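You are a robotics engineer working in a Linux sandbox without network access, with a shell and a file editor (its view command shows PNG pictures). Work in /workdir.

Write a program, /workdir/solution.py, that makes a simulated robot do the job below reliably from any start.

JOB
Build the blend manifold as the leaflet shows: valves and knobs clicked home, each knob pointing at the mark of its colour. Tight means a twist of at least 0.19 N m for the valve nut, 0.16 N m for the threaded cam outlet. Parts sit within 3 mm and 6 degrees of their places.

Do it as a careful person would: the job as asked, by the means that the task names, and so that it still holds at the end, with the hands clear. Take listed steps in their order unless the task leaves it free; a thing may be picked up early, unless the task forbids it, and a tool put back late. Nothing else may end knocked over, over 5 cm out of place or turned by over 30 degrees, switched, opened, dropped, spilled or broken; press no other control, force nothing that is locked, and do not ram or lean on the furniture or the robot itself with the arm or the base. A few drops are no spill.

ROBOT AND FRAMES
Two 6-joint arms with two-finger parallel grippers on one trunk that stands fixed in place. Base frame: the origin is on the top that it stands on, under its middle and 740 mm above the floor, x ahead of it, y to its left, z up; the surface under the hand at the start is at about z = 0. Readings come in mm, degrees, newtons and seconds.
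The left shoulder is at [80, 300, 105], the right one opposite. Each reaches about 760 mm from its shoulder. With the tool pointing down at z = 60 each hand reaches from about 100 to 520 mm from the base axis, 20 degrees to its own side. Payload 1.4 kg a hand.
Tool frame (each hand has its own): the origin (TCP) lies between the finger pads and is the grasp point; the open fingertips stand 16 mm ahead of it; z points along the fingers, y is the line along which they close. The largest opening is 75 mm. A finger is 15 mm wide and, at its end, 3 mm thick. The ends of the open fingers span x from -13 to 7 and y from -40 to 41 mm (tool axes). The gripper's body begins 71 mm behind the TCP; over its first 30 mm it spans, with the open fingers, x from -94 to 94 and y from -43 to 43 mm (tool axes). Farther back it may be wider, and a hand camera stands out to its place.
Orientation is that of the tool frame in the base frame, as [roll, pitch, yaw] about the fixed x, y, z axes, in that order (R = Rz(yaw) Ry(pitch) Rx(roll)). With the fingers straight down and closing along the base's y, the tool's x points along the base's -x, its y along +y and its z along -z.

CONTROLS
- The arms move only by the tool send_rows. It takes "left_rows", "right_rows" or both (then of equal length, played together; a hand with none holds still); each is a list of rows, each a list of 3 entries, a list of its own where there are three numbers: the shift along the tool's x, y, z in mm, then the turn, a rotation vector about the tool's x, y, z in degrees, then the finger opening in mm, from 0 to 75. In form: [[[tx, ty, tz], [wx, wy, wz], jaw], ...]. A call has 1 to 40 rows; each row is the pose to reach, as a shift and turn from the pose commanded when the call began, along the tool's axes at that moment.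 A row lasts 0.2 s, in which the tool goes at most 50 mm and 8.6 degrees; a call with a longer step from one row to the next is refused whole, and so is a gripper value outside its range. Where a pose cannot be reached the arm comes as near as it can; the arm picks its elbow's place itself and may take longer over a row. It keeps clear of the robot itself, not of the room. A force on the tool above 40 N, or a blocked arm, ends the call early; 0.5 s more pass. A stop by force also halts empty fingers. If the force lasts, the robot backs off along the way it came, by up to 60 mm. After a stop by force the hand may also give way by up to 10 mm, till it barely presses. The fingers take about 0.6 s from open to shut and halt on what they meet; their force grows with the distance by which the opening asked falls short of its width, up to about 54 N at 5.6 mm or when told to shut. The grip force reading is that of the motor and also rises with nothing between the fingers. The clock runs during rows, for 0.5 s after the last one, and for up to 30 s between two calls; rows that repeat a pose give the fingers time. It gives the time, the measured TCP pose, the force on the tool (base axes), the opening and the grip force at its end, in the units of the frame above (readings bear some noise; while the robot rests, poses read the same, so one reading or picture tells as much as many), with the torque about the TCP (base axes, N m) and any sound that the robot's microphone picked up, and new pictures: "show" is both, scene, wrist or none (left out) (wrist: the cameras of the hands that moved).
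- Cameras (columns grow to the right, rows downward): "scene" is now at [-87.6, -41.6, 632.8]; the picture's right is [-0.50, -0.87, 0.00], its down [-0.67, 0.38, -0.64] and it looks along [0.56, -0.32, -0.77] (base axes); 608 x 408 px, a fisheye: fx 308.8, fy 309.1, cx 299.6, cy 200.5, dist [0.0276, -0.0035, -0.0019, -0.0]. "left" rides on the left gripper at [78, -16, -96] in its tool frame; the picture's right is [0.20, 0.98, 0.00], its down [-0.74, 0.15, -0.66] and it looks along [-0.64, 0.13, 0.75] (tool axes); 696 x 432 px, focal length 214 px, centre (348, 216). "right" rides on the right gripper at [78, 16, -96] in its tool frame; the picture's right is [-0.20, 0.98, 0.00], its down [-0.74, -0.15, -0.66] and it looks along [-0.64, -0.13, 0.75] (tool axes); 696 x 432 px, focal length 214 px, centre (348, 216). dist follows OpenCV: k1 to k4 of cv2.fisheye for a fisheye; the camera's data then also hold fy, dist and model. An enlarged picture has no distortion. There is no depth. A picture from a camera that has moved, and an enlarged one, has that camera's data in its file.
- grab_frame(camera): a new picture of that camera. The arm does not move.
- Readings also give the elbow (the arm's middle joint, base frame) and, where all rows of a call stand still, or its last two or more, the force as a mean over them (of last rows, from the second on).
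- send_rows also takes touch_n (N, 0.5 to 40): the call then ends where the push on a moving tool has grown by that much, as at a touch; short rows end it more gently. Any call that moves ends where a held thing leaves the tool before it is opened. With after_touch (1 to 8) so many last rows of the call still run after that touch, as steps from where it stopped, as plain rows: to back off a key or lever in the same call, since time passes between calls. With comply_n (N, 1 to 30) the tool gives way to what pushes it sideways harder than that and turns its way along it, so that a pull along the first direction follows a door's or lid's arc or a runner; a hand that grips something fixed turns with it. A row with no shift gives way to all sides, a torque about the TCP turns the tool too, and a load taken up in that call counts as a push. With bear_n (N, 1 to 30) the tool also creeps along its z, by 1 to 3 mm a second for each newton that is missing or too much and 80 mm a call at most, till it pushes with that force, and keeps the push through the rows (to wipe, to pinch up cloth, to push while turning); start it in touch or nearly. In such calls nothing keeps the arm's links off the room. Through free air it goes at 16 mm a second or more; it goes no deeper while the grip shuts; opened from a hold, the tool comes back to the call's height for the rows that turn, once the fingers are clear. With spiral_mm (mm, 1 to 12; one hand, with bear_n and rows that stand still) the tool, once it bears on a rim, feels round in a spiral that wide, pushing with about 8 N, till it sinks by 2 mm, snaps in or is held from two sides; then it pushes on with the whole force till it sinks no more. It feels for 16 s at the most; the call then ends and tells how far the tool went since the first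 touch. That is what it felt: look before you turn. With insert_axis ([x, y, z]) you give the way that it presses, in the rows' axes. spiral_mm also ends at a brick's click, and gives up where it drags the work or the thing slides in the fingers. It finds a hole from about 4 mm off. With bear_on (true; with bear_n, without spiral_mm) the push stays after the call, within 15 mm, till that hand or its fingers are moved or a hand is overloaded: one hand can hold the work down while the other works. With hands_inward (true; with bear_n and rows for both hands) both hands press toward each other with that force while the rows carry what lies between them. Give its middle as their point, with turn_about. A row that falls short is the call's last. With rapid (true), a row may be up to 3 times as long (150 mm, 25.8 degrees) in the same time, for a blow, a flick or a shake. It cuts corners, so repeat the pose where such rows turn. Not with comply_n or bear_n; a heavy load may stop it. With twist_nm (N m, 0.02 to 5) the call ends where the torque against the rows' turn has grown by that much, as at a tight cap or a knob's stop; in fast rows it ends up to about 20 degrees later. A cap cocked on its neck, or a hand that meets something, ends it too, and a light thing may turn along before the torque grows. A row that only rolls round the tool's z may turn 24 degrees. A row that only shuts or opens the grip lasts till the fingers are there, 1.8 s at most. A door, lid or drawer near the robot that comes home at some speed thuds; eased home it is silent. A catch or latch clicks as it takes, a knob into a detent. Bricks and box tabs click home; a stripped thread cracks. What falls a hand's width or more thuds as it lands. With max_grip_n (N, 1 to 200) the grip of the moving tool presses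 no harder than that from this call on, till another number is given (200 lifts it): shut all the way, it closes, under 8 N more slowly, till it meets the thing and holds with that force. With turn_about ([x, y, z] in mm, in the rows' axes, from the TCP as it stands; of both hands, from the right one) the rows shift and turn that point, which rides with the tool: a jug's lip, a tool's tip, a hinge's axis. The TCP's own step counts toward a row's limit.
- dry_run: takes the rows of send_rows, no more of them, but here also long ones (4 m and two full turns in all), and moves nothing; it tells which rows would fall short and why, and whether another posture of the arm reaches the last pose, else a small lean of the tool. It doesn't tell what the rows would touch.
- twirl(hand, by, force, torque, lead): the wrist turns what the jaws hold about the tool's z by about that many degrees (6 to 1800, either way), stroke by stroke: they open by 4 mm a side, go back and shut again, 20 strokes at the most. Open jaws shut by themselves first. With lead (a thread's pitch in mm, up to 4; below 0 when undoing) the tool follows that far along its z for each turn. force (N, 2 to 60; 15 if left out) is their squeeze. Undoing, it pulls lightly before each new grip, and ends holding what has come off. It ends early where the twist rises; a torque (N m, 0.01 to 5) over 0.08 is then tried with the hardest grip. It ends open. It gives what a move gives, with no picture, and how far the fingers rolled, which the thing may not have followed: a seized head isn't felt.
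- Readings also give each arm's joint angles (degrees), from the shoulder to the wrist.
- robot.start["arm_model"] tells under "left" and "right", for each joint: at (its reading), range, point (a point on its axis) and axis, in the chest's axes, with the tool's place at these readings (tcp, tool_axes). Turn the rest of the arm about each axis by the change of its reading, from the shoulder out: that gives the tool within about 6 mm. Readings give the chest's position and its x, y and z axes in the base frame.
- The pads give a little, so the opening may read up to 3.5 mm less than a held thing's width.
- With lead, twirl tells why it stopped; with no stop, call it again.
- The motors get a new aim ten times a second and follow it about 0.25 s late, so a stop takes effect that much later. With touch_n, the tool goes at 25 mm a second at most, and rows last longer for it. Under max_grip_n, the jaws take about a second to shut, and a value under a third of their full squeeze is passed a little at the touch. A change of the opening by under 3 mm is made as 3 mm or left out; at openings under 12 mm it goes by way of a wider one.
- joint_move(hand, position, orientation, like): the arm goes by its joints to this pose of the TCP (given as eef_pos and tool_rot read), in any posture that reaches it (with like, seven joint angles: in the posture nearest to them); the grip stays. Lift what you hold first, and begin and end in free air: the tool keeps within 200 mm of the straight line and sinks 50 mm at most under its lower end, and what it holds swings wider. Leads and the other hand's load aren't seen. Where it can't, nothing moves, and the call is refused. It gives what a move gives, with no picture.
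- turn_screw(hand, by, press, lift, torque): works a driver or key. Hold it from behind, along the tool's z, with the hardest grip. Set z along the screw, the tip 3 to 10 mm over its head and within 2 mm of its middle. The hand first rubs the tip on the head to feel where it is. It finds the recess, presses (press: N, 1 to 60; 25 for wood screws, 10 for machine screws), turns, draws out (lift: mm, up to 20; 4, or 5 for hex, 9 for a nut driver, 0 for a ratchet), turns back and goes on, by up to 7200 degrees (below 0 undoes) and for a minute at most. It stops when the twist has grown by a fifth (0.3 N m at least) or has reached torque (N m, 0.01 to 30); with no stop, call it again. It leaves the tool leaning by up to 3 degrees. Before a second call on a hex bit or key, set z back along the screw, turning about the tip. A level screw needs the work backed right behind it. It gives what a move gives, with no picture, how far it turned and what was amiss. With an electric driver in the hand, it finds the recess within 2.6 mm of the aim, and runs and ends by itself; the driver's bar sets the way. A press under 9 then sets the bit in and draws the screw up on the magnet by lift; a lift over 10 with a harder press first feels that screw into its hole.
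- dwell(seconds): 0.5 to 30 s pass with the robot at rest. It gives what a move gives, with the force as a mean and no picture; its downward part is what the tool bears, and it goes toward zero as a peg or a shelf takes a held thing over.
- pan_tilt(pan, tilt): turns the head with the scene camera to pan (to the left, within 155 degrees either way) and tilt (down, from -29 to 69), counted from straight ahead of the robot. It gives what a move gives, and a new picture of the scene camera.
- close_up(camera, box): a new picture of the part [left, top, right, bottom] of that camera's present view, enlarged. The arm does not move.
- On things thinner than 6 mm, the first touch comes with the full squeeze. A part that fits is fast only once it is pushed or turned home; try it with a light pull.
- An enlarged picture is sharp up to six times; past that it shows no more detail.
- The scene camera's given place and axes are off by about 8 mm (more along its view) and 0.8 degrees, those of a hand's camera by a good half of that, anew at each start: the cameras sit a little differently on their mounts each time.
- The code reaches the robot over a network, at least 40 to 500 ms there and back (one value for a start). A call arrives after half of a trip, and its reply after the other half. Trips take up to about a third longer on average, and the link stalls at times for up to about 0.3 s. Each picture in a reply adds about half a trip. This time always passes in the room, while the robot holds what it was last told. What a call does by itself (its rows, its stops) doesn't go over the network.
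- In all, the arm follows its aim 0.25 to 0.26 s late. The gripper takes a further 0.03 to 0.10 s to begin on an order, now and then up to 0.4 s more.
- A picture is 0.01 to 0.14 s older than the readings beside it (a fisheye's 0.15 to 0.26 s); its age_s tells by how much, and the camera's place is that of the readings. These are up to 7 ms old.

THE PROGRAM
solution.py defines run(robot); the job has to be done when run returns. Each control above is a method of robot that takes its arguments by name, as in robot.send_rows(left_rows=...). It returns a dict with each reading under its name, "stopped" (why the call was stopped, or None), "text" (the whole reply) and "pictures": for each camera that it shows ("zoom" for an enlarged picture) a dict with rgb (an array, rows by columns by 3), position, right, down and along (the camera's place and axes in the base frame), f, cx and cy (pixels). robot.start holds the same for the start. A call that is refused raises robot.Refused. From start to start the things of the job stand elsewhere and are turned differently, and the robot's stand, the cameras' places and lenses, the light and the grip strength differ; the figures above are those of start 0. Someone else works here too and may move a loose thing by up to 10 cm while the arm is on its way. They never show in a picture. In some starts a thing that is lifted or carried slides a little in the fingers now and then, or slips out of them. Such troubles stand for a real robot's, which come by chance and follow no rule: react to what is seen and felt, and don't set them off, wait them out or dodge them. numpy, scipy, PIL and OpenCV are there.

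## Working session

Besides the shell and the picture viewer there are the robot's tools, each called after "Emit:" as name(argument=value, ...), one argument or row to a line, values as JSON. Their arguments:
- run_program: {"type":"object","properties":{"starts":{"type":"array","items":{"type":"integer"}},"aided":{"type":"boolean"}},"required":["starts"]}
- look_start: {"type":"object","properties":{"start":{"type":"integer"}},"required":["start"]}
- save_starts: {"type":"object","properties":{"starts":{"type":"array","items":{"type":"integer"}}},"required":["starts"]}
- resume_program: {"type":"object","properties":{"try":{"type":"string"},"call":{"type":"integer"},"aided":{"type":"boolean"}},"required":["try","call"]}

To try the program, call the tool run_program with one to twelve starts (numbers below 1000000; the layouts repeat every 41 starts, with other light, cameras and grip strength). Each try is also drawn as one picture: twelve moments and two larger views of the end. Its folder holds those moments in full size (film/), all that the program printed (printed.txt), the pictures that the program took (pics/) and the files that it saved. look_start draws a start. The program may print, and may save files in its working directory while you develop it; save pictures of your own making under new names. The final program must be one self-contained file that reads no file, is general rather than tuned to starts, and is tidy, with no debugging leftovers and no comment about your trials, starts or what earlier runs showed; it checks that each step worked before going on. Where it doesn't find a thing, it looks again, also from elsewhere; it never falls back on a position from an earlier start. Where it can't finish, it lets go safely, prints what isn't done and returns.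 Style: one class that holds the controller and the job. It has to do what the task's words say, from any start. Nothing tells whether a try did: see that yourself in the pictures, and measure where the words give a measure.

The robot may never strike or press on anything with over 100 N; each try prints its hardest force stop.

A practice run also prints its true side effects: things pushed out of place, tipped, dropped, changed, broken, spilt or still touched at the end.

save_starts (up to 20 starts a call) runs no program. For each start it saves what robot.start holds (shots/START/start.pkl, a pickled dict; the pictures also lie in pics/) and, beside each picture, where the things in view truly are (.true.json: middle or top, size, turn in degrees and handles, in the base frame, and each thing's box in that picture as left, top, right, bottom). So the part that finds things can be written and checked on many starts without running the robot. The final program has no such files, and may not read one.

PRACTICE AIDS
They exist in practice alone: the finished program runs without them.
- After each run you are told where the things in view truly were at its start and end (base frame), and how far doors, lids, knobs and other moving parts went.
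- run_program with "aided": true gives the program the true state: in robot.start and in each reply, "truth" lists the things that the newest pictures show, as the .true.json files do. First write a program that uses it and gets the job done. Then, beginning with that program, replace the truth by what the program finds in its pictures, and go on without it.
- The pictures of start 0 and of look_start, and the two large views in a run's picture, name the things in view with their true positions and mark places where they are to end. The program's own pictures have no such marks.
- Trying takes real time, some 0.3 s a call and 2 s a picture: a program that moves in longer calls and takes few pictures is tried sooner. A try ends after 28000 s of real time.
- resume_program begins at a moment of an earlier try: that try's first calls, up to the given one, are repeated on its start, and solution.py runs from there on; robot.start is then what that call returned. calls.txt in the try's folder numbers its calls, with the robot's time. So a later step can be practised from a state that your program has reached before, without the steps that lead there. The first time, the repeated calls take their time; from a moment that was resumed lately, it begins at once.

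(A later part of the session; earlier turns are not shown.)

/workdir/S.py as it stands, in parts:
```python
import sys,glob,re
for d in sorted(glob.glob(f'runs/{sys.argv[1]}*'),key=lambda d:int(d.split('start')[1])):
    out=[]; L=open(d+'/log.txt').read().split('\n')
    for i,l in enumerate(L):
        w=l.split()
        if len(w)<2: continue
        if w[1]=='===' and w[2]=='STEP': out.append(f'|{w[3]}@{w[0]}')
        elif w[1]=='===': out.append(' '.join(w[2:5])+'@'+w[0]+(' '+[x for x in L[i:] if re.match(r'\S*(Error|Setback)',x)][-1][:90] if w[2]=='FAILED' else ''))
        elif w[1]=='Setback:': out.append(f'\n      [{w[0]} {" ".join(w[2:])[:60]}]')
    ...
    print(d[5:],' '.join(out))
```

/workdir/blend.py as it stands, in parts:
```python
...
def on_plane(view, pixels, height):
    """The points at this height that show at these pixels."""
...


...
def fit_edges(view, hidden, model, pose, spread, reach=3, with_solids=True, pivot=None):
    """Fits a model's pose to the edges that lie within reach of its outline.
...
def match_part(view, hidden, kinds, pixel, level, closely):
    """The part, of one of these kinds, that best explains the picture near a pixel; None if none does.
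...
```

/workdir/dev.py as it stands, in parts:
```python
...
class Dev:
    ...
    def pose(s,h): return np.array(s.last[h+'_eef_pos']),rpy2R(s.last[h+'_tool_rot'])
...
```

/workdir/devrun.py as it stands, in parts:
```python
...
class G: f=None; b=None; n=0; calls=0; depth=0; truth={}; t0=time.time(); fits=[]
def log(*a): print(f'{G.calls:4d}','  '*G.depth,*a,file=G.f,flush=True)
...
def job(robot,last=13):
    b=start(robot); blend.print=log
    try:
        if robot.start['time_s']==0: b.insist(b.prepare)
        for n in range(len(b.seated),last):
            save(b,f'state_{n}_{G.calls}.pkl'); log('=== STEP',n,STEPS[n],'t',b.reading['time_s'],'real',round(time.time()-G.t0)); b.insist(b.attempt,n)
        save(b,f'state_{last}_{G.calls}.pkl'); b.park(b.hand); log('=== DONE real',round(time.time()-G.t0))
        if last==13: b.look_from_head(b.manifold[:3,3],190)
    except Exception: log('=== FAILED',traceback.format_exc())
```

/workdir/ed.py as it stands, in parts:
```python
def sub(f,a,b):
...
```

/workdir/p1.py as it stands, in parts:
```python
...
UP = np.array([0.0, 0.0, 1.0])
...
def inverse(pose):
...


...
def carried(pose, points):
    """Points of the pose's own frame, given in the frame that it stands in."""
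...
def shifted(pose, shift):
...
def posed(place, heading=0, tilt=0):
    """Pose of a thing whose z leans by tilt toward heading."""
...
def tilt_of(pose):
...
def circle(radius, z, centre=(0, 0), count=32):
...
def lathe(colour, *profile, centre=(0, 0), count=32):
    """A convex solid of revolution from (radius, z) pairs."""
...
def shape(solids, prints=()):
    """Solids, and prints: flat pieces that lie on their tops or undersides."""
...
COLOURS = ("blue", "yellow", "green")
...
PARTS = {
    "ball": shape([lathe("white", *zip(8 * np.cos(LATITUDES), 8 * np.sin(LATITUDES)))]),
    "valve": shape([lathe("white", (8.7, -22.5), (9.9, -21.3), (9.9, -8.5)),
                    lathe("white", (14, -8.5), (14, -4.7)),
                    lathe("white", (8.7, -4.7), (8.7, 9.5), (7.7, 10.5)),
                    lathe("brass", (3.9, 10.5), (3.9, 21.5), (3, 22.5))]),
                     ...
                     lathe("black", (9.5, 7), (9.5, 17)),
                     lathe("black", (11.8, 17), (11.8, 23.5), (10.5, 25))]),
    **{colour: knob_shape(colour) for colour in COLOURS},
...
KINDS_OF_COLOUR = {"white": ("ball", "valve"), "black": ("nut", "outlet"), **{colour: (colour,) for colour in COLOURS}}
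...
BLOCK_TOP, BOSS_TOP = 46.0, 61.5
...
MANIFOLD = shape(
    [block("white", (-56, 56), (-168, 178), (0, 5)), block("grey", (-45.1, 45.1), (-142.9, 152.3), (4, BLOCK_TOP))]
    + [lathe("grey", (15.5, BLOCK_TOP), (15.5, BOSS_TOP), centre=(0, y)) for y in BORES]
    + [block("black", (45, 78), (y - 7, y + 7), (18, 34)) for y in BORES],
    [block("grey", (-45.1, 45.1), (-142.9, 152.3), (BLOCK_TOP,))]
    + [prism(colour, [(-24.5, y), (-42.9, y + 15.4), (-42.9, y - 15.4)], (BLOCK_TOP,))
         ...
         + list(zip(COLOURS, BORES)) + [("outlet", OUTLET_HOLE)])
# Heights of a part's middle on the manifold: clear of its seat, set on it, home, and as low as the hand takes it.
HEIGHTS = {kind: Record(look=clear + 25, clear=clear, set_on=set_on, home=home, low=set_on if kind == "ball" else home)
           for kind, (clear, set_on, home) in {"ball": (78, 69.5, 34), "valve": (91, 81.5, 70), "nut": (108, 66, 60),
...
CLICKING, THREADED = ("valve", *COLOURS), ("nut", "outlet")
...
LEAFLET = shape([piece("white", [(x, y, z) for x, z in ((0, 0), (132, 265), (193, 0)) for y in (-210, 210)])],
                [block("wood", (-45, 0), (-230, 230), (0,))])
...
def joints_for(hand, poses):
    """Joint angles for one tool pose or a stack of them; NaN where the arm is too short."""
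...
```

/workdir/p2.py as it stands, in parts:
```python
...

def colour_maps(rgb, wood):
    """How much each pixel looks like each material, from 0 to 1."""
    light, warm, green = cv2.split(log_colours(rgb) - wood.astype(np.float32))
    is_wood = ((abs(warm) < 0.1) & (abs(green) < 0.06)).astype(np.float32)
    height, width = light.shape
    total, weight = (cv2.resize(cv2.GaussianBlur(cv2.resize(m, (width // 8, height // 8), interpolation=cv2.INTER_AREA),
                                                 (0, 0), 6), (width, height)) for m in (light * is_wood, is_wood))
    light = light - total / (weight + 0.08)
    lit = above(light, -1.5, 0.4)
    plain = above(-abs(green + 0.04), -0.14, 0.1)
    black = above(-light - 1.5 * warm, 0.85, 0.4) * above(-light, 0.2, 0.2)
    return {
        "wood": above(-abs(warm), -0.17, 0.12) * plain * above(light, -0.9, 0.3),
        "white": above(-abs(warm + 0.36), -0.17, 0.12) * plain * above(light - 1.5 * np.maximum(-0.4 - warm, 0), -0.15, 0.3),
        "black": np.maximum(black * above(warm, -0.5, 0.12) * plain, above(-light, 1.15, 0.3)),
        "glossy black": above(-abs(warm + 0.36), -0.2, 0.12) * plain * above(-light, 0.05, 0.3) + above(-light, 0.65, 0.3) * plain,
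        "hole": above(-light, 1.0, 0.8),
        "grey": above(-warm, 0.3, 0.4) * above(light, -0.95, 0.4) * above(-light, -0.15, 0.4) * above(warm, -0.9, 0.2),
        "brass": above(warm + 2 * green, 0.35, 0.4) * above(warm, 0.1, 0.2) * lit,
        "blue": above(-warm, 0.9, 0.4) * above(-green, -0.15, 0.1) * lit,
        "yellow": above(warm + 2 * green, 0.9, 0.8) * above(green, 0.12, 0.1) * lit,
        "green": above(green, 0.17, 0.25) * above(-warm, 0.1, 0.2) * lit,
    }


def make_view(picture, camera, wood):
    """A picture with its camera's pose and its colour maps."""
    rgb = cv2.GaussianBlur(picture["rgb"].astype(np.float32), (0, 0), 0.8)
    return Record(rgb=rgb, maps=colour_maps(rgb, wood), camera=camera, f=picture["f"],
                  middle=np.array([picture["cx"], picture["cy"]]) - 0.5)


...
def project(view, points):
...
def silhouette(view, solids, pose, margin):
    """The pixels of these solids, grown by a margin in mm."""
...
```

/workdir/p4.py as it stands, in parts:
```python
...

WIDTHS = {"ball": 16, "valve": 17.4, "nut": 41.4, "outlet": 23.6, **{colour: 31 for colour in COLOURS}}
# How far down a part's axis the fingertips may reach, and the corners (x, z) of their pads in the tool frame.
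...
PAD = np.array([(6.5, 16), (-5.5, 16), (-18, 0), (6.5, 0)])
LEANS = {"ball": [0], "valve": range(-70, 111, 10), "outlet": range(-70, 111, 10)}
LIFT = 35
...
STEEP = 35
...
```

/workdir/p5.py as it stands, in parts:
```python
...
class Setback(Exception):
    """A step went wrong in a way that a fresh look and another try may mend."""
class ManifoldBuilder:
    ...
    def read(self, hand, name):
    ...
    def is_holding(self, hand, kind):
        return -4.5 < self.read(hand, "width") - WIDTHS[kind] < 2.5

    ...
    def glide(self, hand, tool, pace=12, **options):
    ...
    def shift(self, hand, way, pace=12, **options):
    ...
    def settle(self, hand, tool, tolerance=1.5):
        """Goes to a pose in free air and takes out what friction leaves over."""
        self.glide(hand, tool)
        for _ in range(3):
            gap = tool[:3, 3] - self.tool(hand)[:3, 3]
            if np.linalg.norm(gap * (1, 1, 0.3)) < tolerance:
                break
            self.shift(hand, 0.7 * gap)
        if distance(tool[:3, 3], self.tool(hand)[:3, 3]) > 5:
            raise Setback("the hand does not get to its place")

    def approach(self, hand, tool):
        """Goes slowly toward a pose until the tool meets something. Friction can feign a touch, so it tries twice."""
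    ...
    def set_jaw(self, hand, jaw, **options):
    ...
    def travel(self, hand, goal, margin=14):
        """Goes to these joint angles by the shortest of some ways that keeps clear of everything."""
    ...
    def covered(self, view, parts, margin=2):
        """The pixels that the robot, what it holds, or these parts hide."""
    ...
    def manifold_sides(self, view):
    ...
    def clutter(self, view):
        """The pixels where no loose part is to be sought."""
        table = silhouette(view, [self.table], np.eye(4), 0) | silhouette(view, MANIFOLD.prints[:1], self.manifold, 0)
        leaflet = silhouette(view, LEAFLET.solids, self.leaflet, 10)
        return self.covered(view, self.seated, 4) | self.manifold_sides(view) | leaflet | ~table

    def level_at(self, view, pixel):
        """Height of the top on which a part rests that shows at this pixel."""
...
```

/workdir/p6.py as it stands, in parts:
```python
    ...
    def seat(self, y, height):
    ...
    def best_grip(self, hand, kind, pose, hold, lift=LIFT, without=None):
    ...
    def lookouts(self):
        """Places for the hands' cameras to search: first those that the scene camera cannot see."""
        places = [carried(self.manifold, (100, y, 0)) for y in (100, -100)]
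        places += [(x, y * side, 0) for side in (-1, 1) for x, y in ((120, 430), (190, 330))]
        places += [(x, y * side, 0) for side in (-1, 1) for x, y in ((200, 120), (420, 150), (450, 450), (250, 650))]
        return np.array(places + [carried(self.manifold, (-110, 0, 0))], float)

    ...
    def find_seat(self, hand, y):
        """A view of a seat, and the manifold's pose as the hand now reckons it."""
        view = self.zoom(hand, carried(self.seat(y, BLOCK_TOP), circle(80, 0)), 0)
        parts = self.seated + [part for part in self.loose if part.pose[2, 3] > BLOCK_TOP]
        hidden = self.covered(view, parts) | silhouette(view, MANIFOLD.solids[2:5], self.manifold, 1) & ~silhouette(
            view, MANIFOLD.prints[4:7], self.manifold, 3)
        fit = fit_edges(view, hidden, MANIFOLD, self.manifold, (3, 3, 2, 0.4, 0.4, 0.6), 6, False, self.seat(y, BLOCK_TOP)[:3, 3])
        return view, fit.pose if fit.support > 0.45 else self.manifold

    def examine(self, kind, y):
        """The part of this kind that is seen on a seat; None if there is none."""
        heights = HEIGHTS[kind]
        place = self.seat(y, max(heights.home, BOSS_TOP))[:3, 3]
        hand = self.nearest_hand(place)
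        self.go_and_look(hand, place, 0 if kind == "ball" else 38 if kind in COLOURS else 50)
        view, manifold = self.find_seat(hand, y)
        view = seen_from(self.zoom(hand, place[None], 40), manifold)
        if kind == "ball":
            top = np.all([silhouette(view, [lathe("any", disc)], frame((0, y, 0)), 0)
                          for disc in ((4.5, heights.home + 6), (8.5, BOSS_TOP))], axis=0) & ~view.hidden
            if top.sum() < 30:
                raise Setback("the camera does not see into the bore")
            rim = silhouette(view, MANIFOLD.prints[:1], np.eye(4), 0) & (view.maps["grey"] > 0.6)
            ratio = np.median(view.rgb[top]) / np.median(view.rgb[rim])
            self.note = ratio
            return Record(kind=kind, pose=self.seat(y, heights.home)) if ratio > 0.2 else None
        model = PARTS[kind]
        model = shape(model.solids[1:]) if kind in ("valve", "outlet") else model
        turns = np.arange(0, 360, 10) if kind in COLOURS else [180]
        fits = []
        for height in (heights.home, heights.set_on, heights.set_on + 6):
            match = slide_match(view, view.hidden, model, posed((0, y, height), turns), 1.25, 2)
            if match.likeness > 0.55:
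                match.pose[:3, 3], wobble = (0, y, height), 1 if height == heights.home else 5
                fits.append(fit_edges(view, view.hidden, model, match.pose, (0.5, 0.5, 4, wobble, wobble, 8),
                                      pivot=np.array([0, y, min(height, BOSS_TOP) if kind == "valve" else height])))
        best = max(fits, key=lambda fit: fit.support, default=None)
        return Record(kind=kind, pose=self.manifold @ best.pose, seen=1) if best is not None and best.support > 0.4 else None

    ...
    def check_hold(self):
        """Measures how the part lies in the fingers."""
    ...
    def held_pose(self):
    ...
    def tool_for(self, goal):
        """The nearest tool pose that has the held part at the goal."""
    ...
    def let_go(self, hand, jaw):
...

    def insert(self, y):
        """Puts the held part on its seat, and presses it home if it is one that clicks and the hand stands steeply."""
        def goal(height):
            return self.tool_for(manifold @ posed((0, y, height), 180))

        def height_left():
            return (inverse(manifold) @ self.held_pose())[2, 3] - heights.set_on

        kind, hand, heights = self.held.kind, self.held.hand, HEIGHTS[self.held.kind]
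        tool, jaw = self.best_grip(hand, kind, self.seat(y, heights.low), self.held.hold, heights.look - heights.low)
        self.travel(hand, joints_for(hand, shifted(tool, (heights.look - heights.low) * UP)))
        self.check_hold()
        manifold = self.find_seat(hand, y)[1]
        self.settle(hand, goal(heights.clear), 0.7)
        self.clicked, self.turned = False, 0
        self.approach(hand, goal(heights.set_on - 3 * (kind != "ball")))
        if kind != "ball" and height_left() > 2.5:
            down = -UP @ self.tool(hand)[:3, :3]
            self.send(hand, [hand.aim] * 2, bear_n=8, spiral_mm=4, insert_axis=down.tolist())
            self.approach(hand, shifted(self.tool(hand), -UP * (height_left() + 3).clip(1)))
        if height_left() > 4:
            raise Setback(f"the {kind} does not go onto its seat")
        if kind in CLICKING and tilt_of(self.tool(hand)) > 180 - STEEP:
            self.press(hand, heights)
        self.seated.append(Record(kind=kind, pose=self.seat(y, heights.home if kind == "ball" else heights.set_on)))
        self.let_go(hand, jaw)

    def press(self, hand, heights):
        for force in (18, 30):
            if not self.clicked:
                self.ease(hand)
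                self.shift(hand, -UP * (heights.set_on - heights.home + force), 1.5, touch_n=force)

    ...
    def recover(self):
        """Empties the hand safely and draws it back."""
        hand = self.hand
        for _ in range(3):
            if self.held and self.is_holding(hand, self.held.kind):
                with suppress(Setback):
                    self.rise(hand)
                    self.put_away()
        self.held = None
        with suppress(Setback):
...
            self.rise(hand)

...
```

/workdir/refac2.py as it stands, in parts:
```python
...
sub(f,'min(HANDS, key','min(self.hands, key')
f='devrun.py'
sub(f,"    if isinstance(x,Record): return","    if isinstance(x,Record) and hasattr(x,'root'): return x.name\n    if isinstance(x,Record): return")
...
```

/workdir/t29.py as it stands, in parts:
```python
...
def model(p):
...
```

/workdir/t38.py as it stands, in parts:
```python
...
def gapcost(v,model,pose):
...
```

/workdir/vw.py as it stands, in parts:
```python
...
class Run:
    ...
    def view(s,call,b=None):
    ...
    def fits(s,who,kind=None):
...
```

```bash
cd /workdir && python - <<'E'
from ed import sub
f='p2.py'
sub(f,'''def colour_maps(rgb, wood):
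    """How much each pixel looks like each material, from 0 to 1."""''','''def colour_maps(rgb, wood, blur):
    """How much each pixel looks like each material, from 0 to 1; brightness counts against the wood within blur pixels."""''')
sub(f,'(0, 0), 6), (width, height))','(0, 0), blur / 8), (width, height))')
sub(f,'maps=colour_maps(rgb, wood), camera','maps=colour_maps(rgb, wood, 40 * picture["f"] / max(camera[2, 3], 150)), camera')
f='p1.py'
sub(f,'''lathe("black", (11.8, 17), (11.8, 23.5), (10.5, 25))]),''','''lathe("black", (11.8, 17), (11.8, 23.5), (10.5, 25))],
                    [lathe("any", (7, 25)), lathe("any", (7, -25))]),''')
sub(f,'''# Heights of a part's middle on the manifold: clear of its seat, set on it, home, and as low as the hand takes it.
HEIGHTS = {kind: Record(look=clear + 25, clear=clear, set_on=set_on, home=home, low=set_on if kind == "ball" else home)
           for kind, (clear, set_on, home) in {"ball": (78, 69.5, 34), "valve": (91, 81.5, 70), "nut": (108, 66, 60),
                                               "outlet": (78, 64, 59), **dict.fromkeys(COLOURS, (109, 90, 90))}.items()}''',
'''# Heights of a part's middle on the manifold: clear of all, just over the rim, set on its seat, and home.
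HEIGHTS = {kind: Record(look=clear + 25, clear=clear, near=near, set_on=set_on, home=home, low=set_on if kind == "ball" else home)
           for kind, (clear, near, set_on, home) in {
               "ball": (78, 78, 69.5, 34), "valve": (91, 91, 81.5, 70), "nut": (108, 81, 66, 60),
               "outlet": (78, 78, 64, 59), **dict.fromkeys(COLOURS, (109, 108, 90, 90))}.items()}''')
f='p4.py'
sub(f,'"nut": 41.4, "outlet": 23.6, **{colour: 31 for colour in COLOURS}}','"nut": 42, "outlet": 23.6, **dict.fromkeys(COLOURS, 32)}')
sub(f,'"valve": range(-70, 111, 10)','"valve": range(-60, 111, 10)')
f='p5.py'
sub(f,'- WIDTHS[kind] < 2.5','- WIDTHS[kind] < 0.3')
sub(f,'''        table = silhouette(view, [self.table], np.eye(4), 0) | silhouette(view, MANIFOLD.prints[:1], self.manifold, 0)
        leaflet = silhouette(view, LEAFLET.solids, self.leaflet, 10)
        return self.covered(view, self.seated, 4) | self.manifold_sides(view) | leaflet | ~table''','''        table = silhouette(view, [self.table], np.eye(4), 0) | silhouette(view, MANIFOLD.prints[:1], self.manifold, 0)
        leaflet = silhouette(view, LEAFLET.solids, self.leaflet, 10)
        if view.owner is self.head:
            table &= ~silhouette(view, MANIFOLD.solids, self.manifold, 4)
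        return self.covered(view, self.seated, 4) | self.manifold_sides(view) | leaflet | ~table''')
f='p6.py'
sub(f,'''        places += [(x, y * side, 0) for side in (-1, 1) for x, y in ((120, 430), (190, 330))]''','''        places += [carried(self.manifold, (0, y, BLOCK_TOP)) for y in (-70, 70)]
        places += [(x, y * side, 0) for side in (-1, 1) for x, y in ((120, 430), (190, 330))]''')
sub(f,'(3, 3, 2, 0.4, 0.4, 0.6), 6, False','(1.5, 1.5, 1, 0.3, 0.3, 0.4), 4, False')
sub(f,'''        model = shape(model.solids[1:]) if kind in ("valve", "outlet") else model''','''        model = shape(model.solids[1:], model.prints[:1]) if kind in ("valve", "outlet") else model''')
sub(f,'for height in (heights.home, heights.set_on, heights.set_on + 6):','for height in sorted({heights.home, heights.set_on, heights.set_on + 6}):')
s=open(f).read(); a=s.index('    def insert(self, y):'); b=s.index('    def press(self')
s=s[:a]+'''    def lower_onto_seat(self, y, radius):
        """Lowers the held part onto its seat; if it meets the rim, tries again on a circle round the spot."""
        def goal(height, aside=(0, 0, 0)):
            return self.tool_for(manifold @ posed(np.add(aside, (0, y, height)), 180))

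        kind, hand, heights = self.held.kind, self.held.hand, HEIGHTS[self.held.kind]
        self.check_hold()
        manifold = self.find_seat(hand, y)[1]
        self.settle(hand, goal(heights.clear))
        for aside in (np.zeros(3), *circle(radius, 0, count=6)[[0, 3, 1, 4, 2, 5]]):
            self.settle(hand, goal(heights.near, aside), 0.6)
            self.approach(hand, goal(heights.set_on - 3 * (kind != "ball"), aside))
            if (inverse(manifold) @ self.held_pose())[2, 3] < heights.set_on + 3.5:
                return True
        self.glide(hand, goal(heights.look))
        return False

    def insert(self, y):
        """Puts the held part on its seat, and presses it home if it is one that clicks and the hand stands steeply."""
        kind, hand, heights = self.held.kind, self.held.hand, HEIGHTS[self.held.kind]
        tool, jaw = self.best_grip(hand, kind, self.seat(y, heights.low), self.held.hold, heights.look - heights.low)
        self.travel(hand, joints_for(hand, shifted(tool, (heights.look - heights.low) * UP)))
        self.clicked, self.turned = False, 0
        if not any(self.lower_onto_seat(y, radius) for radius in (1.8, 3.2)):
            raise Setback(f"the {kind} does not go onto its seat")
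        if kind in CLICKING and tilt_of(self.tool(hand)) > 180 - STEEP:
            self.press(hand, heights)
        self.seated.append(Record(kind=kind, pose=self.seat(y, heights.home if kind == "ball" else heights.set_on)))
        self.let_go(hand, jaw)

'''+s[b:]
open(f,'w').write(s)
sub(f,'''            self.set_jaw(hand, max(hand.jaw, self.read(hand, "width") + 12))''','''            self.set_jaw(hand, hand.jaw or self.read(hand, "width") + 10)''')
f='p5.py'
sub(f,'''        self.glide(hand, tool)
        for _ in range(3):
            gap = tool[:3, 3] - self.tool(hand)[:3, 3]
            if np.linalg.norm(gap * (1, 1, 0.3)) < tolerance:
                break
            self.shift(hand, 0.7 * gap)''','''        self.glide(hand, tool)
        for _ in range(4):
            gap = tool[:3, 3] - self.tool(hand)[:3, 3]
            if np.linalg.norm(gap * (1, 1, 0.3)) < tolerance:
                break
            self.shift(hand, 0.7 * gap)''')
f='devrun.py'
sub(f,"log('=== DONE real',round(time.time()-G.t0))","log('=== DONE real',round(time.time()-G.t0),'cpu',round(time.process_time()),'rss',__import__('resource').getrusage(0).ru_maxrss//1000)")
E
sh build.sh; cat > t39.py <<'E'
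from vw import *
import sys
R=[Run('039_start0'),Run('039_start7')]
for r in R:
    seen={}
    for f in r.fits('match_part'):
        if f.support>seen.get(f.call,Record(support=0)).support: seen[f.call]=f
    if r is R[1]: seen[532]=Record(kind='nut',place=np.array([143.6,-333.6,9]),support=0,call=532)
    o=[]
    for c,f in seen.items():
        b,h,v=r.view(c); px=project(v,f.place); m=match_part(v,b.clutter(v),KINDS_OF_COLOUR[PARTS[f.kind].solids[0].colour],px,b.level_at(v,px),True)
        o.append(f'{c} {f.kind} {f.support}->'+(f'{m.kind[:2]} {m.merit-.62:.2f} z{m.pose[2,3]:.1f} t{tilt_of(m.pose):.0f}' if m else 'None'))
    print(' | '.join(o))
E
python t39.py
```

```text
98 ball 0.9->ba 0.80 z7.8 t0 | 121 ball 1.0->ba 1.00 z8.0 t0 | 145 ball 1.0->ba 1.00 z7.9 t0 | 167 valve 0.97->va 0.94 z12.5 t90 | 200 valve 0.93->va 0.93 z24.0 t90 | 239 valve 0.97->va 0.93 z13.6 t90 | 263 valve 1.0->va 0.98 z16.1 t70 | 300 nut 0.83->nu 0.86 z8.7 t0 | 394 nut 0.84->nu 0.89 z8.8 t0 | 489 nut 0.76->nu 0.81 z8.7 t0 | 582 blue 0.92->bl 0.95 z8.6 t0 | 608 yellow 0.93->ye 0.99 z9.3 t0 | 637 green 0.94->gr 0.96 z9.0 t0 | 665 outlet 0.81->ou 0.87 z13.5 t96 | 687 outlet 0.75->ou 0.83 z12.0 t92
97 ball 1.0->ba 1.00 z8.2 t0 | 119 ball 0.87->ba 0.85 z8.4 t0 | 142 ball 1.0->ba 1.00 z7.7 t0 | 168 valve 0.98->va 0.96 z11.5 t109 | 185 valve 0.89->va 0.86 z16.9 t74 | 223 valve 0.97->va 0.91 z14.8 t90 | 270 valve 0.74->va 0.68 z14.6 t91 | 313 nut 0.8->nu 0.84 z8.8 t0 | 403 nut 0.78->nu 0.79 z10.1 t0 | 501 nut 0.78->nu 0.89 z9.8 t0 | 556 nut 0.72->nu 0.93 z10.5 t0 | 592 nut 0.79->nu 0.83 z10.3 t0 | 684 blue 0.89->bl 0.95 z9.3 t0 | 709 yellow 0.86->ye 0.97 z9.2 t0 | 732 green 0.89->gr 0.95 z9.5 t0 | 782 green 0.91->gr 0.94 z9.8 t0 | 817 green 0.85->gr 0.97 z10.2 t0 | 841 nut 0.01->None | 847 outlet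 0.68->ou 0.76 z12.3 t96 | 854 outlet 0.73->ou 0.77 z11.7 t96 | 862 outlet 0.84->ou 0.89 z12.7 t96 | 532 nut 0->nu 0.87 z10.2 t0
```

```bash
cd /workdir && cat > t40.py <<'E'
from vw import *
exec(open('t38.py').read().split('def opt')[0].split('\n',2)[2])
D=[]
for r in (Run('039_start0'),Run('039_start7')):
    for who in('match_part','grip','check_hold'):
        for f in r.fits(who,('outlet',)):
            if f.support>.65 and who!='check_hold':
                b,h,v=r.view(f.call); q=posed(f.place,f.heading,f.tilt); q[:3,3]=on_plane(v,project(v,q[:3,3]),14); D.append((v,q))
def make(a0,a1,az,b,bz0,bz1,c,cz,g,gz,d,dz,e,end0,end1,h0,h1):
    return shape([lathe("black",(a0,end0),(a1,az),(a1,bz0)),lathe("black",(b,bz0),(b,bz1)),lathe("black",(c,bz1),(c,cz)),lathe("black",(g,cz),(g,gz)),lathe("black",(d,gz),(d,dz),(e,end1))],[lathe("any",(h1,end1)),lathe("any",(h0,end0))])
p=dict(a0=8.8,a1=10,az=-23.5,b=15.8,bz0=-12.5,bz1=-2,c=11.8,cz=7,g=9.5,gz=17,d=11.8,dz=23.5,e=10.5,end0=-25,end1=25,h0=7,h1=7); poses=[q for v,q in D]
for it in range(3):
    poses=[fit_edges(v,v.hidden,make(**p),q,(2,2,.05,2,2,3),1.5).pose for (v,_),q in zip(D,poses)]
    cost=lambda p:np.mean([gapcost(v,make(**p),q) for (v,_),q in zip(D,poses)])
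    if not it: print(cost(p))
    for k in p:
        xs=p[k]+np.array([-.8,-.5,-.3,-.1,0,.1,.3,.5,.8]); p[k]=round(float(xs[np.argmin([cost({**p,k:x}) for x in xs])]),2)
    print(p,round(cost(p),3))
print([(round(float((f:=fit_edges(v,v.hidden,make(**p),q,(5,5,6,3,3,3))).pose[2,3]-14),1),round(float(f.support),2),round(tilt_of(f.pose))) for (v,_),q in zip(D,poses)])
E
python t40.py
```

```text
0.395342058365052
{'a0': 8.3, 'a1': 9.9, 'az': -23.6, 'b': 15.5, 'bz0': -12.5, 'bz1': -1.9, 'c': 11.7, 'cz': 6.5, 'g': 9.5, 'gz': 16.2, 'd': 11.9, 'dz': 23.2, 'e': 10.5, 'end0': -25.0, 'end1': 24.9, 'h0': 7.0, 'h1': 6.9} 0.346
{'a0': 8.3, 'a1': 9.8, 'az': -23.6, 'b': 15.2, 'bz0': -12.6, 'bz1': -2.0, 'c': 11.7, 'cz': 6.4, 'g': 9.5, 'gz': 16.2, 'd': 11.9, 'dz': 23.2, 'e': 10.4, 'end0': -25.0, 'end1': 24.8, 'h0': 7.0, 'h1': 6.8} 0.297
{'a0': 8.2, 'a1': 9.8, 'az': -23.6, 'b': 15.2, 'bz0': -12.7, 'bz1': -1.9, 'c': 11.8, 'cz': 6.3, 'g': 9.5, 'gz': 16.2, 'd': 11.9, 'dz': 22.7, 'e': 10.5, 'end0': -25.0, 'end1': 24.7, 'h0': 7.0, 'h1': 6.9} 0.287
[(1.6, 0.89, 97), (-0.7, 0.86, 96), (2.5, 0.79, 96), (-0.7, 0.61, 96), (-0.0, 0.85, 97), (-0.7, 0.82, 96), (-0.2, 0.91, 96), (-0.2, 0.83, 95)]
```

Emit:
run_program(
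  starts=[1,2,3,4,9,15],
)

```text
start 1: the program ran to its end; ended at 1525 s after 656 calls; force stops 0; side effects: none; picture: runs/040_start1/film.png
truly, at the start (base frame, mm): check ball middle [469.0, 109.0, 8.0], turned -34.0 degrees; check ball middle [479.0, -218.0, 8.0], turned 141.0 degrees; metering valve middle [418.0, 141.0, 14.0], turned 65.0 degrees; valve nut middle [454.0, -550.0, 9.0], turned 38.0 degrees; blue knob middle [474.0, -649.0, 10.0], turned -72.0 degrees; metering valve middle [425.0, 79.0, 14.0], turned -13.0 degrees; yellow knob middle [367.0, -589.0, 10.0], turned 26.0 degrees; metering valve middle [479.0, -55.0, 12.0], turned -88.0 degrees; valve nut middle [160.0, -724.0, 9.0], turned -14.0 degrees; green knob middle [192.0, -601.0, 10.0], turned 106.0 degrees; threaded cam outlet middle [237.0, 131.0, 14.0], turned -32.0 degrees; manifold parts board middle [330.0, 45.0, 9.0], turned -90.0 degrees
truly, at the end (base frame, mm): metering valve middle [350.0, -142.0, 70.0], turned 180.0 degrees; valve nut middle [454.0, -550.0, 9.0], turned 38.0 degrees; blue knob middle [474.0, -649.0, 10.0], turned -72.0 degrees; metering valve middle [350.0, -217.0, 70.0], turned 80.0 degrees; valve nut middle [451.0, -743.0, 9.0], turned 52.0 degrees; yellow knob middle [367.0, -589.0, 10.0], turned 26.0 degrees; metering valve middle [510.0, -79.0, 12.0], turned 39.0 degrees; green knob middle [192.0, -601.0, 10.0], turned 106.0 degrees; threaded cam outlet middle [237.0, 131.0, 14.0], turned -32.0 degrees; leaflet middle [620.0, -249.0, 133.0], turned -92.0 degrees; manifold parts board middle [330.0, 45.0, 9.0], turned -90.0 degrees

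start 2: the program ran to its end; ended at 1465 s after 826 calls; force stops 0; side effects: none; picture: runs/040_start2/film.png
truly, at the start (base frame, mm): check ball middle [472.0, 177.0, 8.0], turned -136.0 degrees; check ball middle [288.0, 203.0, 22.0], turned 12.0 degrees; check ball middle [464.0, -46.0, 8.0], turned -146.0 degrees; metering valve middle [322.0, 151.0, 23.0], turned -114.0 degrees; blue knob middle [276.0, -647.0, 10.0], turned -68.0 degrees; metering valve middle [461.0, 72.0, 14.0], turned 87.0 degrees; valve nut middle [200.0, -333.0, 9.0], turned -88.0 degrees; yellow knob middle [439.0, -376.0, 10.0], turned -142.0 degrees; metering valve middle [362.0, 31.0, 16.0], turned 170.0 degrees; valve nut middle [466.0, -494.0, 9.0], turned -95.0 degrees; green knob middle [369.0, -456.0, 10.0], turned -174.0 degrees; threaded cam outlet middle [74.0, 141.0, 14.0], turned 99.0 degrees; manifold parts board middle [325.0, 160.0, 9.0], turned -89.0 degrees; leaflet middle [631.0, -131.0, 133.0], turned -87.0 degrees
truly, at the end (base frame, mm): metering valve middle [350.0, -117.0, 70.0], turned 141.0 degrees; valve nut middle [350.0, -192.0, 60.0], turned 50.0 degrees; blue knob middle [345.0, -42.0, 90.0], turned -90.0 degrees; metering valve middle [350.0, -42.0, 70.0], turned 60.0 degrees; valve nut middle [350.0, -42.0, 60.0], turned -174.0 degrees; yellow knob middle [345.0, -117.0, 90.0], turned -90.0 degrees; metering valve middle [350.0, -192.0, 70.0], turned -98.0 degrees; valve nut middle [350.0, -117.0, 60.0], turned 4.0 degrees; green knob middle [346.0, -192.0, 90.0], turned -91.0 degrees; threaded cam outlet middle [350.0, -265.0, 59.0], turned 68.0 degrees

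start 3: the program ran to its end; ended at 1979 s after 985 calls; force stops 0; side effects: none; picture: runs/040_start3/film.png
truly, at the start (base frame, mm): check ball middle [212.0, 217.0, 8.0], turned 148.0 degrees; check ball middle [510.0, 191.0, 8.0], turned -131.0 degrees; metering valve middle [299.0, 214.0, 23.0], turned 160.0 degrees; valve nut middle [378.0, -491.0, 9.0], turned -87.0 degrees; blue knob middle [494.0, -495.0, 10.0], turned 3.0 degrees; metering valve middle [467.0, 147.0, 14.0], turned -55.0 degrees; valve nut middle [221.0, -251.0, 9.0], turned -165.0 degrees; yellow knob middle [422.0, -335.0, 10.0], turned -157.0 degrees; metering valve middle [446.0, 1.0, 14.0], turned 23.0 degrees; valve nut middle [262.0, -630.0, 9.0], turned 119.0 degrees; green knob middle [458.0, -405.0, 10.0], turned 27.0 degrees; threaded cam outlet middle [460.0, -236.0, 14.0], turned 36.0 degrees; manifold parts board middle [322.0, 181.0, 9.0], turned -111.0 degrees; leaflet middle [618.0, -109.0, 133.0], turned -89.0 degrees
truly, at the end (base frame, mm): metering valve middle [350.0, -117.0, 70.0], turned -167.0 degrees; valve nut middle [350.0, -192.0, 60.0], turned 49.0 degrees; blue knob middle [346.0, -42.0, 90.0], turned -89.0 degrees; metering valve middle [350.0, -192.0, 70.0], turned -136.0 degrees; valve nut middle [350.0, -42.0, 60.0], turned -79.0 degrees; yellow knob middle [345.0, -117.0, 90.0], turned -90.0 degrees; metering valve middle [350.0, -42.0, 70.0], turned -149.0 degrees; valve nut middle [350.0, -117.0, 60.0], turned -55.0 degrees; green knob middle [345.0, -192.0, 90.0], turned -90.0 degrees; threaded cam outlet middle [350.0, -265.0, 59.0], turned 152.0 degrees

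start 4: the program ran to its end; ended at 509 s after 262 calls; force stops 0; side effects: none; picture: runs/040_start4/film.png
truly, at the start (base frame, mm): check ball middle [428.0, 139.0, 17.0], turned 17.0 degrees; check ball middle [438.0, -46.0, 8.0], turned 60.0 degrees; check ball middle [374.0, -72.0, 8.0], turned 135.0 degrees; metering valve middle [201.0, 225.0, 14.0], turned 2.0 degrees; valve nut middle [553.0, -395.0, 9.0], turned -126.0 degrees; blue knob middle [190.0, -534.0, 10.0], turned -129.0 degrees; metering valve middle [432.0, 182.0, 20.0], turned 34.0 degrees; valve nut middle [368.0, -344.0, 9.0], turned 35.0 degrees; yellow knob middle [470.0, -363.0, 10.0], turned -43.0 degrees; metering valve middle [218.0, 44.0, 14.0], turned -1.0 degrees; valve nut middle [510.0, -521.0, 9.0], turned -55.0 degrees; green knob middle [421.0, -467.0, 10.0], turned 52.0 degrees; threaded cam outlet middle [251.0, 296.0, 14.0], turned -15.0 degrees; manifold parts board middle [388.0, 159.0, 9.0], turned -95.0 degrees; leaflet middle [595.0, -95.0, 133.0], turned -93.0 degrees
truly, at the end (base frame, mm): check ball middle [544.0, 136.0, 8.0], turned -130.0 degrees; metering valve middle [201.0, 225.0, 14.0], turned 2.0 degrees; valve nut middle [553.0, -395.0, 9.0], turned -126.0 degrees; blue knob middle [190.0, -534.0, 10.0], turned -129.0 degrees; metering valve middle [432.0, 182.0, 20.0], turned 34.0 degrees; valve nut middle [368.0, -344.0, 9.0], turned 35.0 degrees; yellow knob middle [470.0, -363.0, 10.0], turned -43.0 degrees; metering valve middle [218.0, 44.0, 14.0], turned -1.0 degrees; valve nut middle [510.0, -521.0, 9.0], turned -55.0 degrees; green knob middle [421.0, -467.0, 10.0], turned 52.0 degrees; threaded cam outlet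 middle [251.0, 296.0, 14.0], turned -15.0 degrees; manifold parts board middle [388.0, 159.0, 9.0], turned -95.0 degrees; leaflet middle [595.0, -95.0, 133.0], turned -93.0 degrees

start 9: the program ran to its end; ended at 726 s after 368 calls; force stops 0; side effects: none; picture: runs/040_start9/film.png
truly, at the start (base frame, mm): check ball middle [509.0, 18.0, 8.0], turned 176.0 degrees; check ball middle [506.0, -123.0, 8.0], turned -114.0 degrees; metering valve middle [213.0, 175.0, 14.0], turned -105.0 degrees; valve nut middle [459.0, -312.0, 9.0], turned 123.0 degrees; blue knob middle [322.0, -432.0, 10.0], turned -34.0 degrees; metering valve middle [396.0, 162.0, 32.0], turned 89.0 degrees; valve nut middle [190.0, -346.0, 9.0], turned -102.0 degrees; yellow knob middle [398.0, -374.0, 10.0], turned 87.0 degrees; metering valve middle [326.0, 37.0, 14.0], turned -164.0 degrees; valve nut middle [305.0, -525.0, 9.0], turned 58.0 degrees; green knob middle [467.0, -382.0, 10.0], turned 53.0 degrees; threaded cam outlet middle [495.0, -46.0, 14.0], turned 17.0 degrees; manifold parts board middle [368.0, 162.0, 9.0], turned -91.0 degrees; leaflet middle [650.0, -144.0, 133.0], turned -92.0 degrees
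truly, at the end (base frame, mm): metering valve middle [350.0, -117.0, 70.0], turned 82.0 degrees; valve nut middle [459.0, -312.0, 9.0], turned 123.0 degrees; blue knob middle [322.0, -432.0, 10.0], turned -34.0 degrees; metering valve middle [350.0, -42.0, 70.0], turned 118.0 degrees; valve nut middle [190.0, -346.0, 9.0], turned -102.0 degrees; yellow knob middle [398.0, -374.0, 10.0], turned 87.0 degrees; metering valve middle [530.0, -96.0, 12.0], turned 85.0 degrees; green knob middle [467.0, -382.0, 10.0], turned 53.0 degrees; threaded cam outlet middle [495.0, -46.0, 14.0], turned 18.0 degrees; leaflet middle [650.0, -144.0, 133.0], turned -92.0 degrees; manifold parts board middle [368.0, 162.0, 9.0], turned -91.0 degrees

start 15: the program ran to its end; ended at 807 s after 404 calls; force stops 0; side effects: none; picture: runs/040_start15/film.png
truly, at the start (base frame, mm): check ball middle [157.0, 204.0, 8.0], turned 36.0 degrees; metering valve middle [238.0, 145.0, 11.0], turned -38.0 degrees; valve nut middle [323.0, -329.0, 9.0], turned 167.0 degrees; metering valve middle [274.0, 163.0, 14.0], turned 47.0 degrees; valve nut middle [689.0, -383.0, 9.0], turned -140.0 degrees; yellow knob middle [613.0, -216.0, 10.0], turned 26.0 degrees; metering valve middle [373.0, 131.0, 12.0], turned -17.0 degrees; valve nut middle [393.0, -421.0, 9.0], turned -38.0 degrees; green knob middle [690.0, -294.0, 10.0], turned 74.0 degrees; threaded cam outlet middle [384.0, 202.0, 14.0], turned 32.0 degrees; manifold parts board middle [211.0, 33.0, 9.0], turned -44.0 degrees; leaflet middle [647.0, 10.0, 133.0], turned -38.0 degrees
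truly, at the end (base frame, mm): metering valve middle [401.0, -118.0, 70.0], turned -109.0 degrees; valve nut middle [323.0, -329.0, 9.0], turned 167.0 degrees; blue knob middle [685.0, -473.0, 10.0], turned -116.0 degrees; metering valve middle [348.0, -65.0, 70.0], turned -113.0 degrees; valve nut middle [689.0, -383.0, 9.0], turned -140.0 degrees; yellow knob middle [613.0, -216.0, 10.0], turned 26.0 degrees; metering valve middle [420.0, 128.0, 11.0], turned 24.0 degrees; valve nut middle [393.0, -421.0, 9.0], turned -38.0 degrees; green knob middle [690.0, -294.0, 10.0], turned 74.0 degrees; threaded cam outlet middle [384.0, 202.0, 14.0], turned 32.0 degrees; manifold parts board middle [211.0, 33.0, 9.0], turned -44.0 degrees; leaflet middle [647.0, 10.0, 133.0], turned -38.0 degrees
```

```bash
cd /workdir; python S.py 040; sort -k2 -n mem.txt | tail -2; grep -h "DONE" runs/040_*/log.txt
```

```text
040_start1 |0@94 |1@117 |2@143 shove 
      [146 there is no way to take the ball to its seat.] |3@190 press |4@234 set_d 
      [250 the valve slipped in the fingers.] set_d 
      [291 the valve slipped in the fingers.] shove set_d press |5@376 
      [443 no valve is to be seen.] 
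      [513 no valve is to be seen.] 
      [583 no valve is to be seen.] 
      [654 no valve is to be seen.] FAILED Traceback (most@656 blend.Setback: a step has failed again and again
040_start2 |0@92 |1@119 |2@150 |3@176 press |4@218 press |5@265 press |6@307 |7@402 |8@504 |9@616 |10@644 |11@673 |12@698 DONE real 1441@824
040_start3 |0@91 |1@120 |2@150 |3@178 set_d press |4@238 
      [261 there is no clear way.] |5@293 set_d 
      [304 there is no clear way.] put_a set_d press |6@374 |7@480 |8@624 |9@717 |10@747 |11@774 |12@803 set_d DONE real 1872@983
040_start4 |0@94 |1@120 |2@142 shove shove 
      [167 there is no way to take the ball to its seat.] shove 
      [196 there is no way to take the ball to its seat.] shove 
      [211 there is no way to take the ball to its seat.] shove 
      [260 there is no way to take the ball to its seat.] FAILED Traceback (most@262 blend.Setback: a step has failed again and again
040_start9 |0@95 |1@118 |2@147 |3@168 |4@202 
      [211 the valve is no longer where it was.] 
      [243 the fingers did not shut on the valve.] press |5@281 
      [305 the valve does not sit right.] shove 
      [333 there is no way to take the valve to its seat.] shove 
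      [341 there is no way to take the valve to its seat.] shove 
      [366 there is no way to take the valve to its seat.] FAILED Traceback (most@368 blend.Setback: a step has failed again and again
040_start15 |0@93 |1@117 |2@143 |3@167 press |4@210 
      [227 the valve slipped in the fingers.] set_d press |5@313 shove shove 
      [327 there is no way to take the valve to its seat.] shove 
      [357 there is no way to take the valve to its seat.] shove 
      [373 there is no way to take the valve to its seat.] shove 
      [402 there is no way to take the valve to its seat.] FAILED Traceback (most@404 blend.Setback: a step has failed again and again
22:49:26 1217 2767 1.43
22:48:06 1224 2760 1.68
 824  === DONE real 1441 cpu 91 rss 351
 983  === DONE real 1872 cpu 104 rss 353
```

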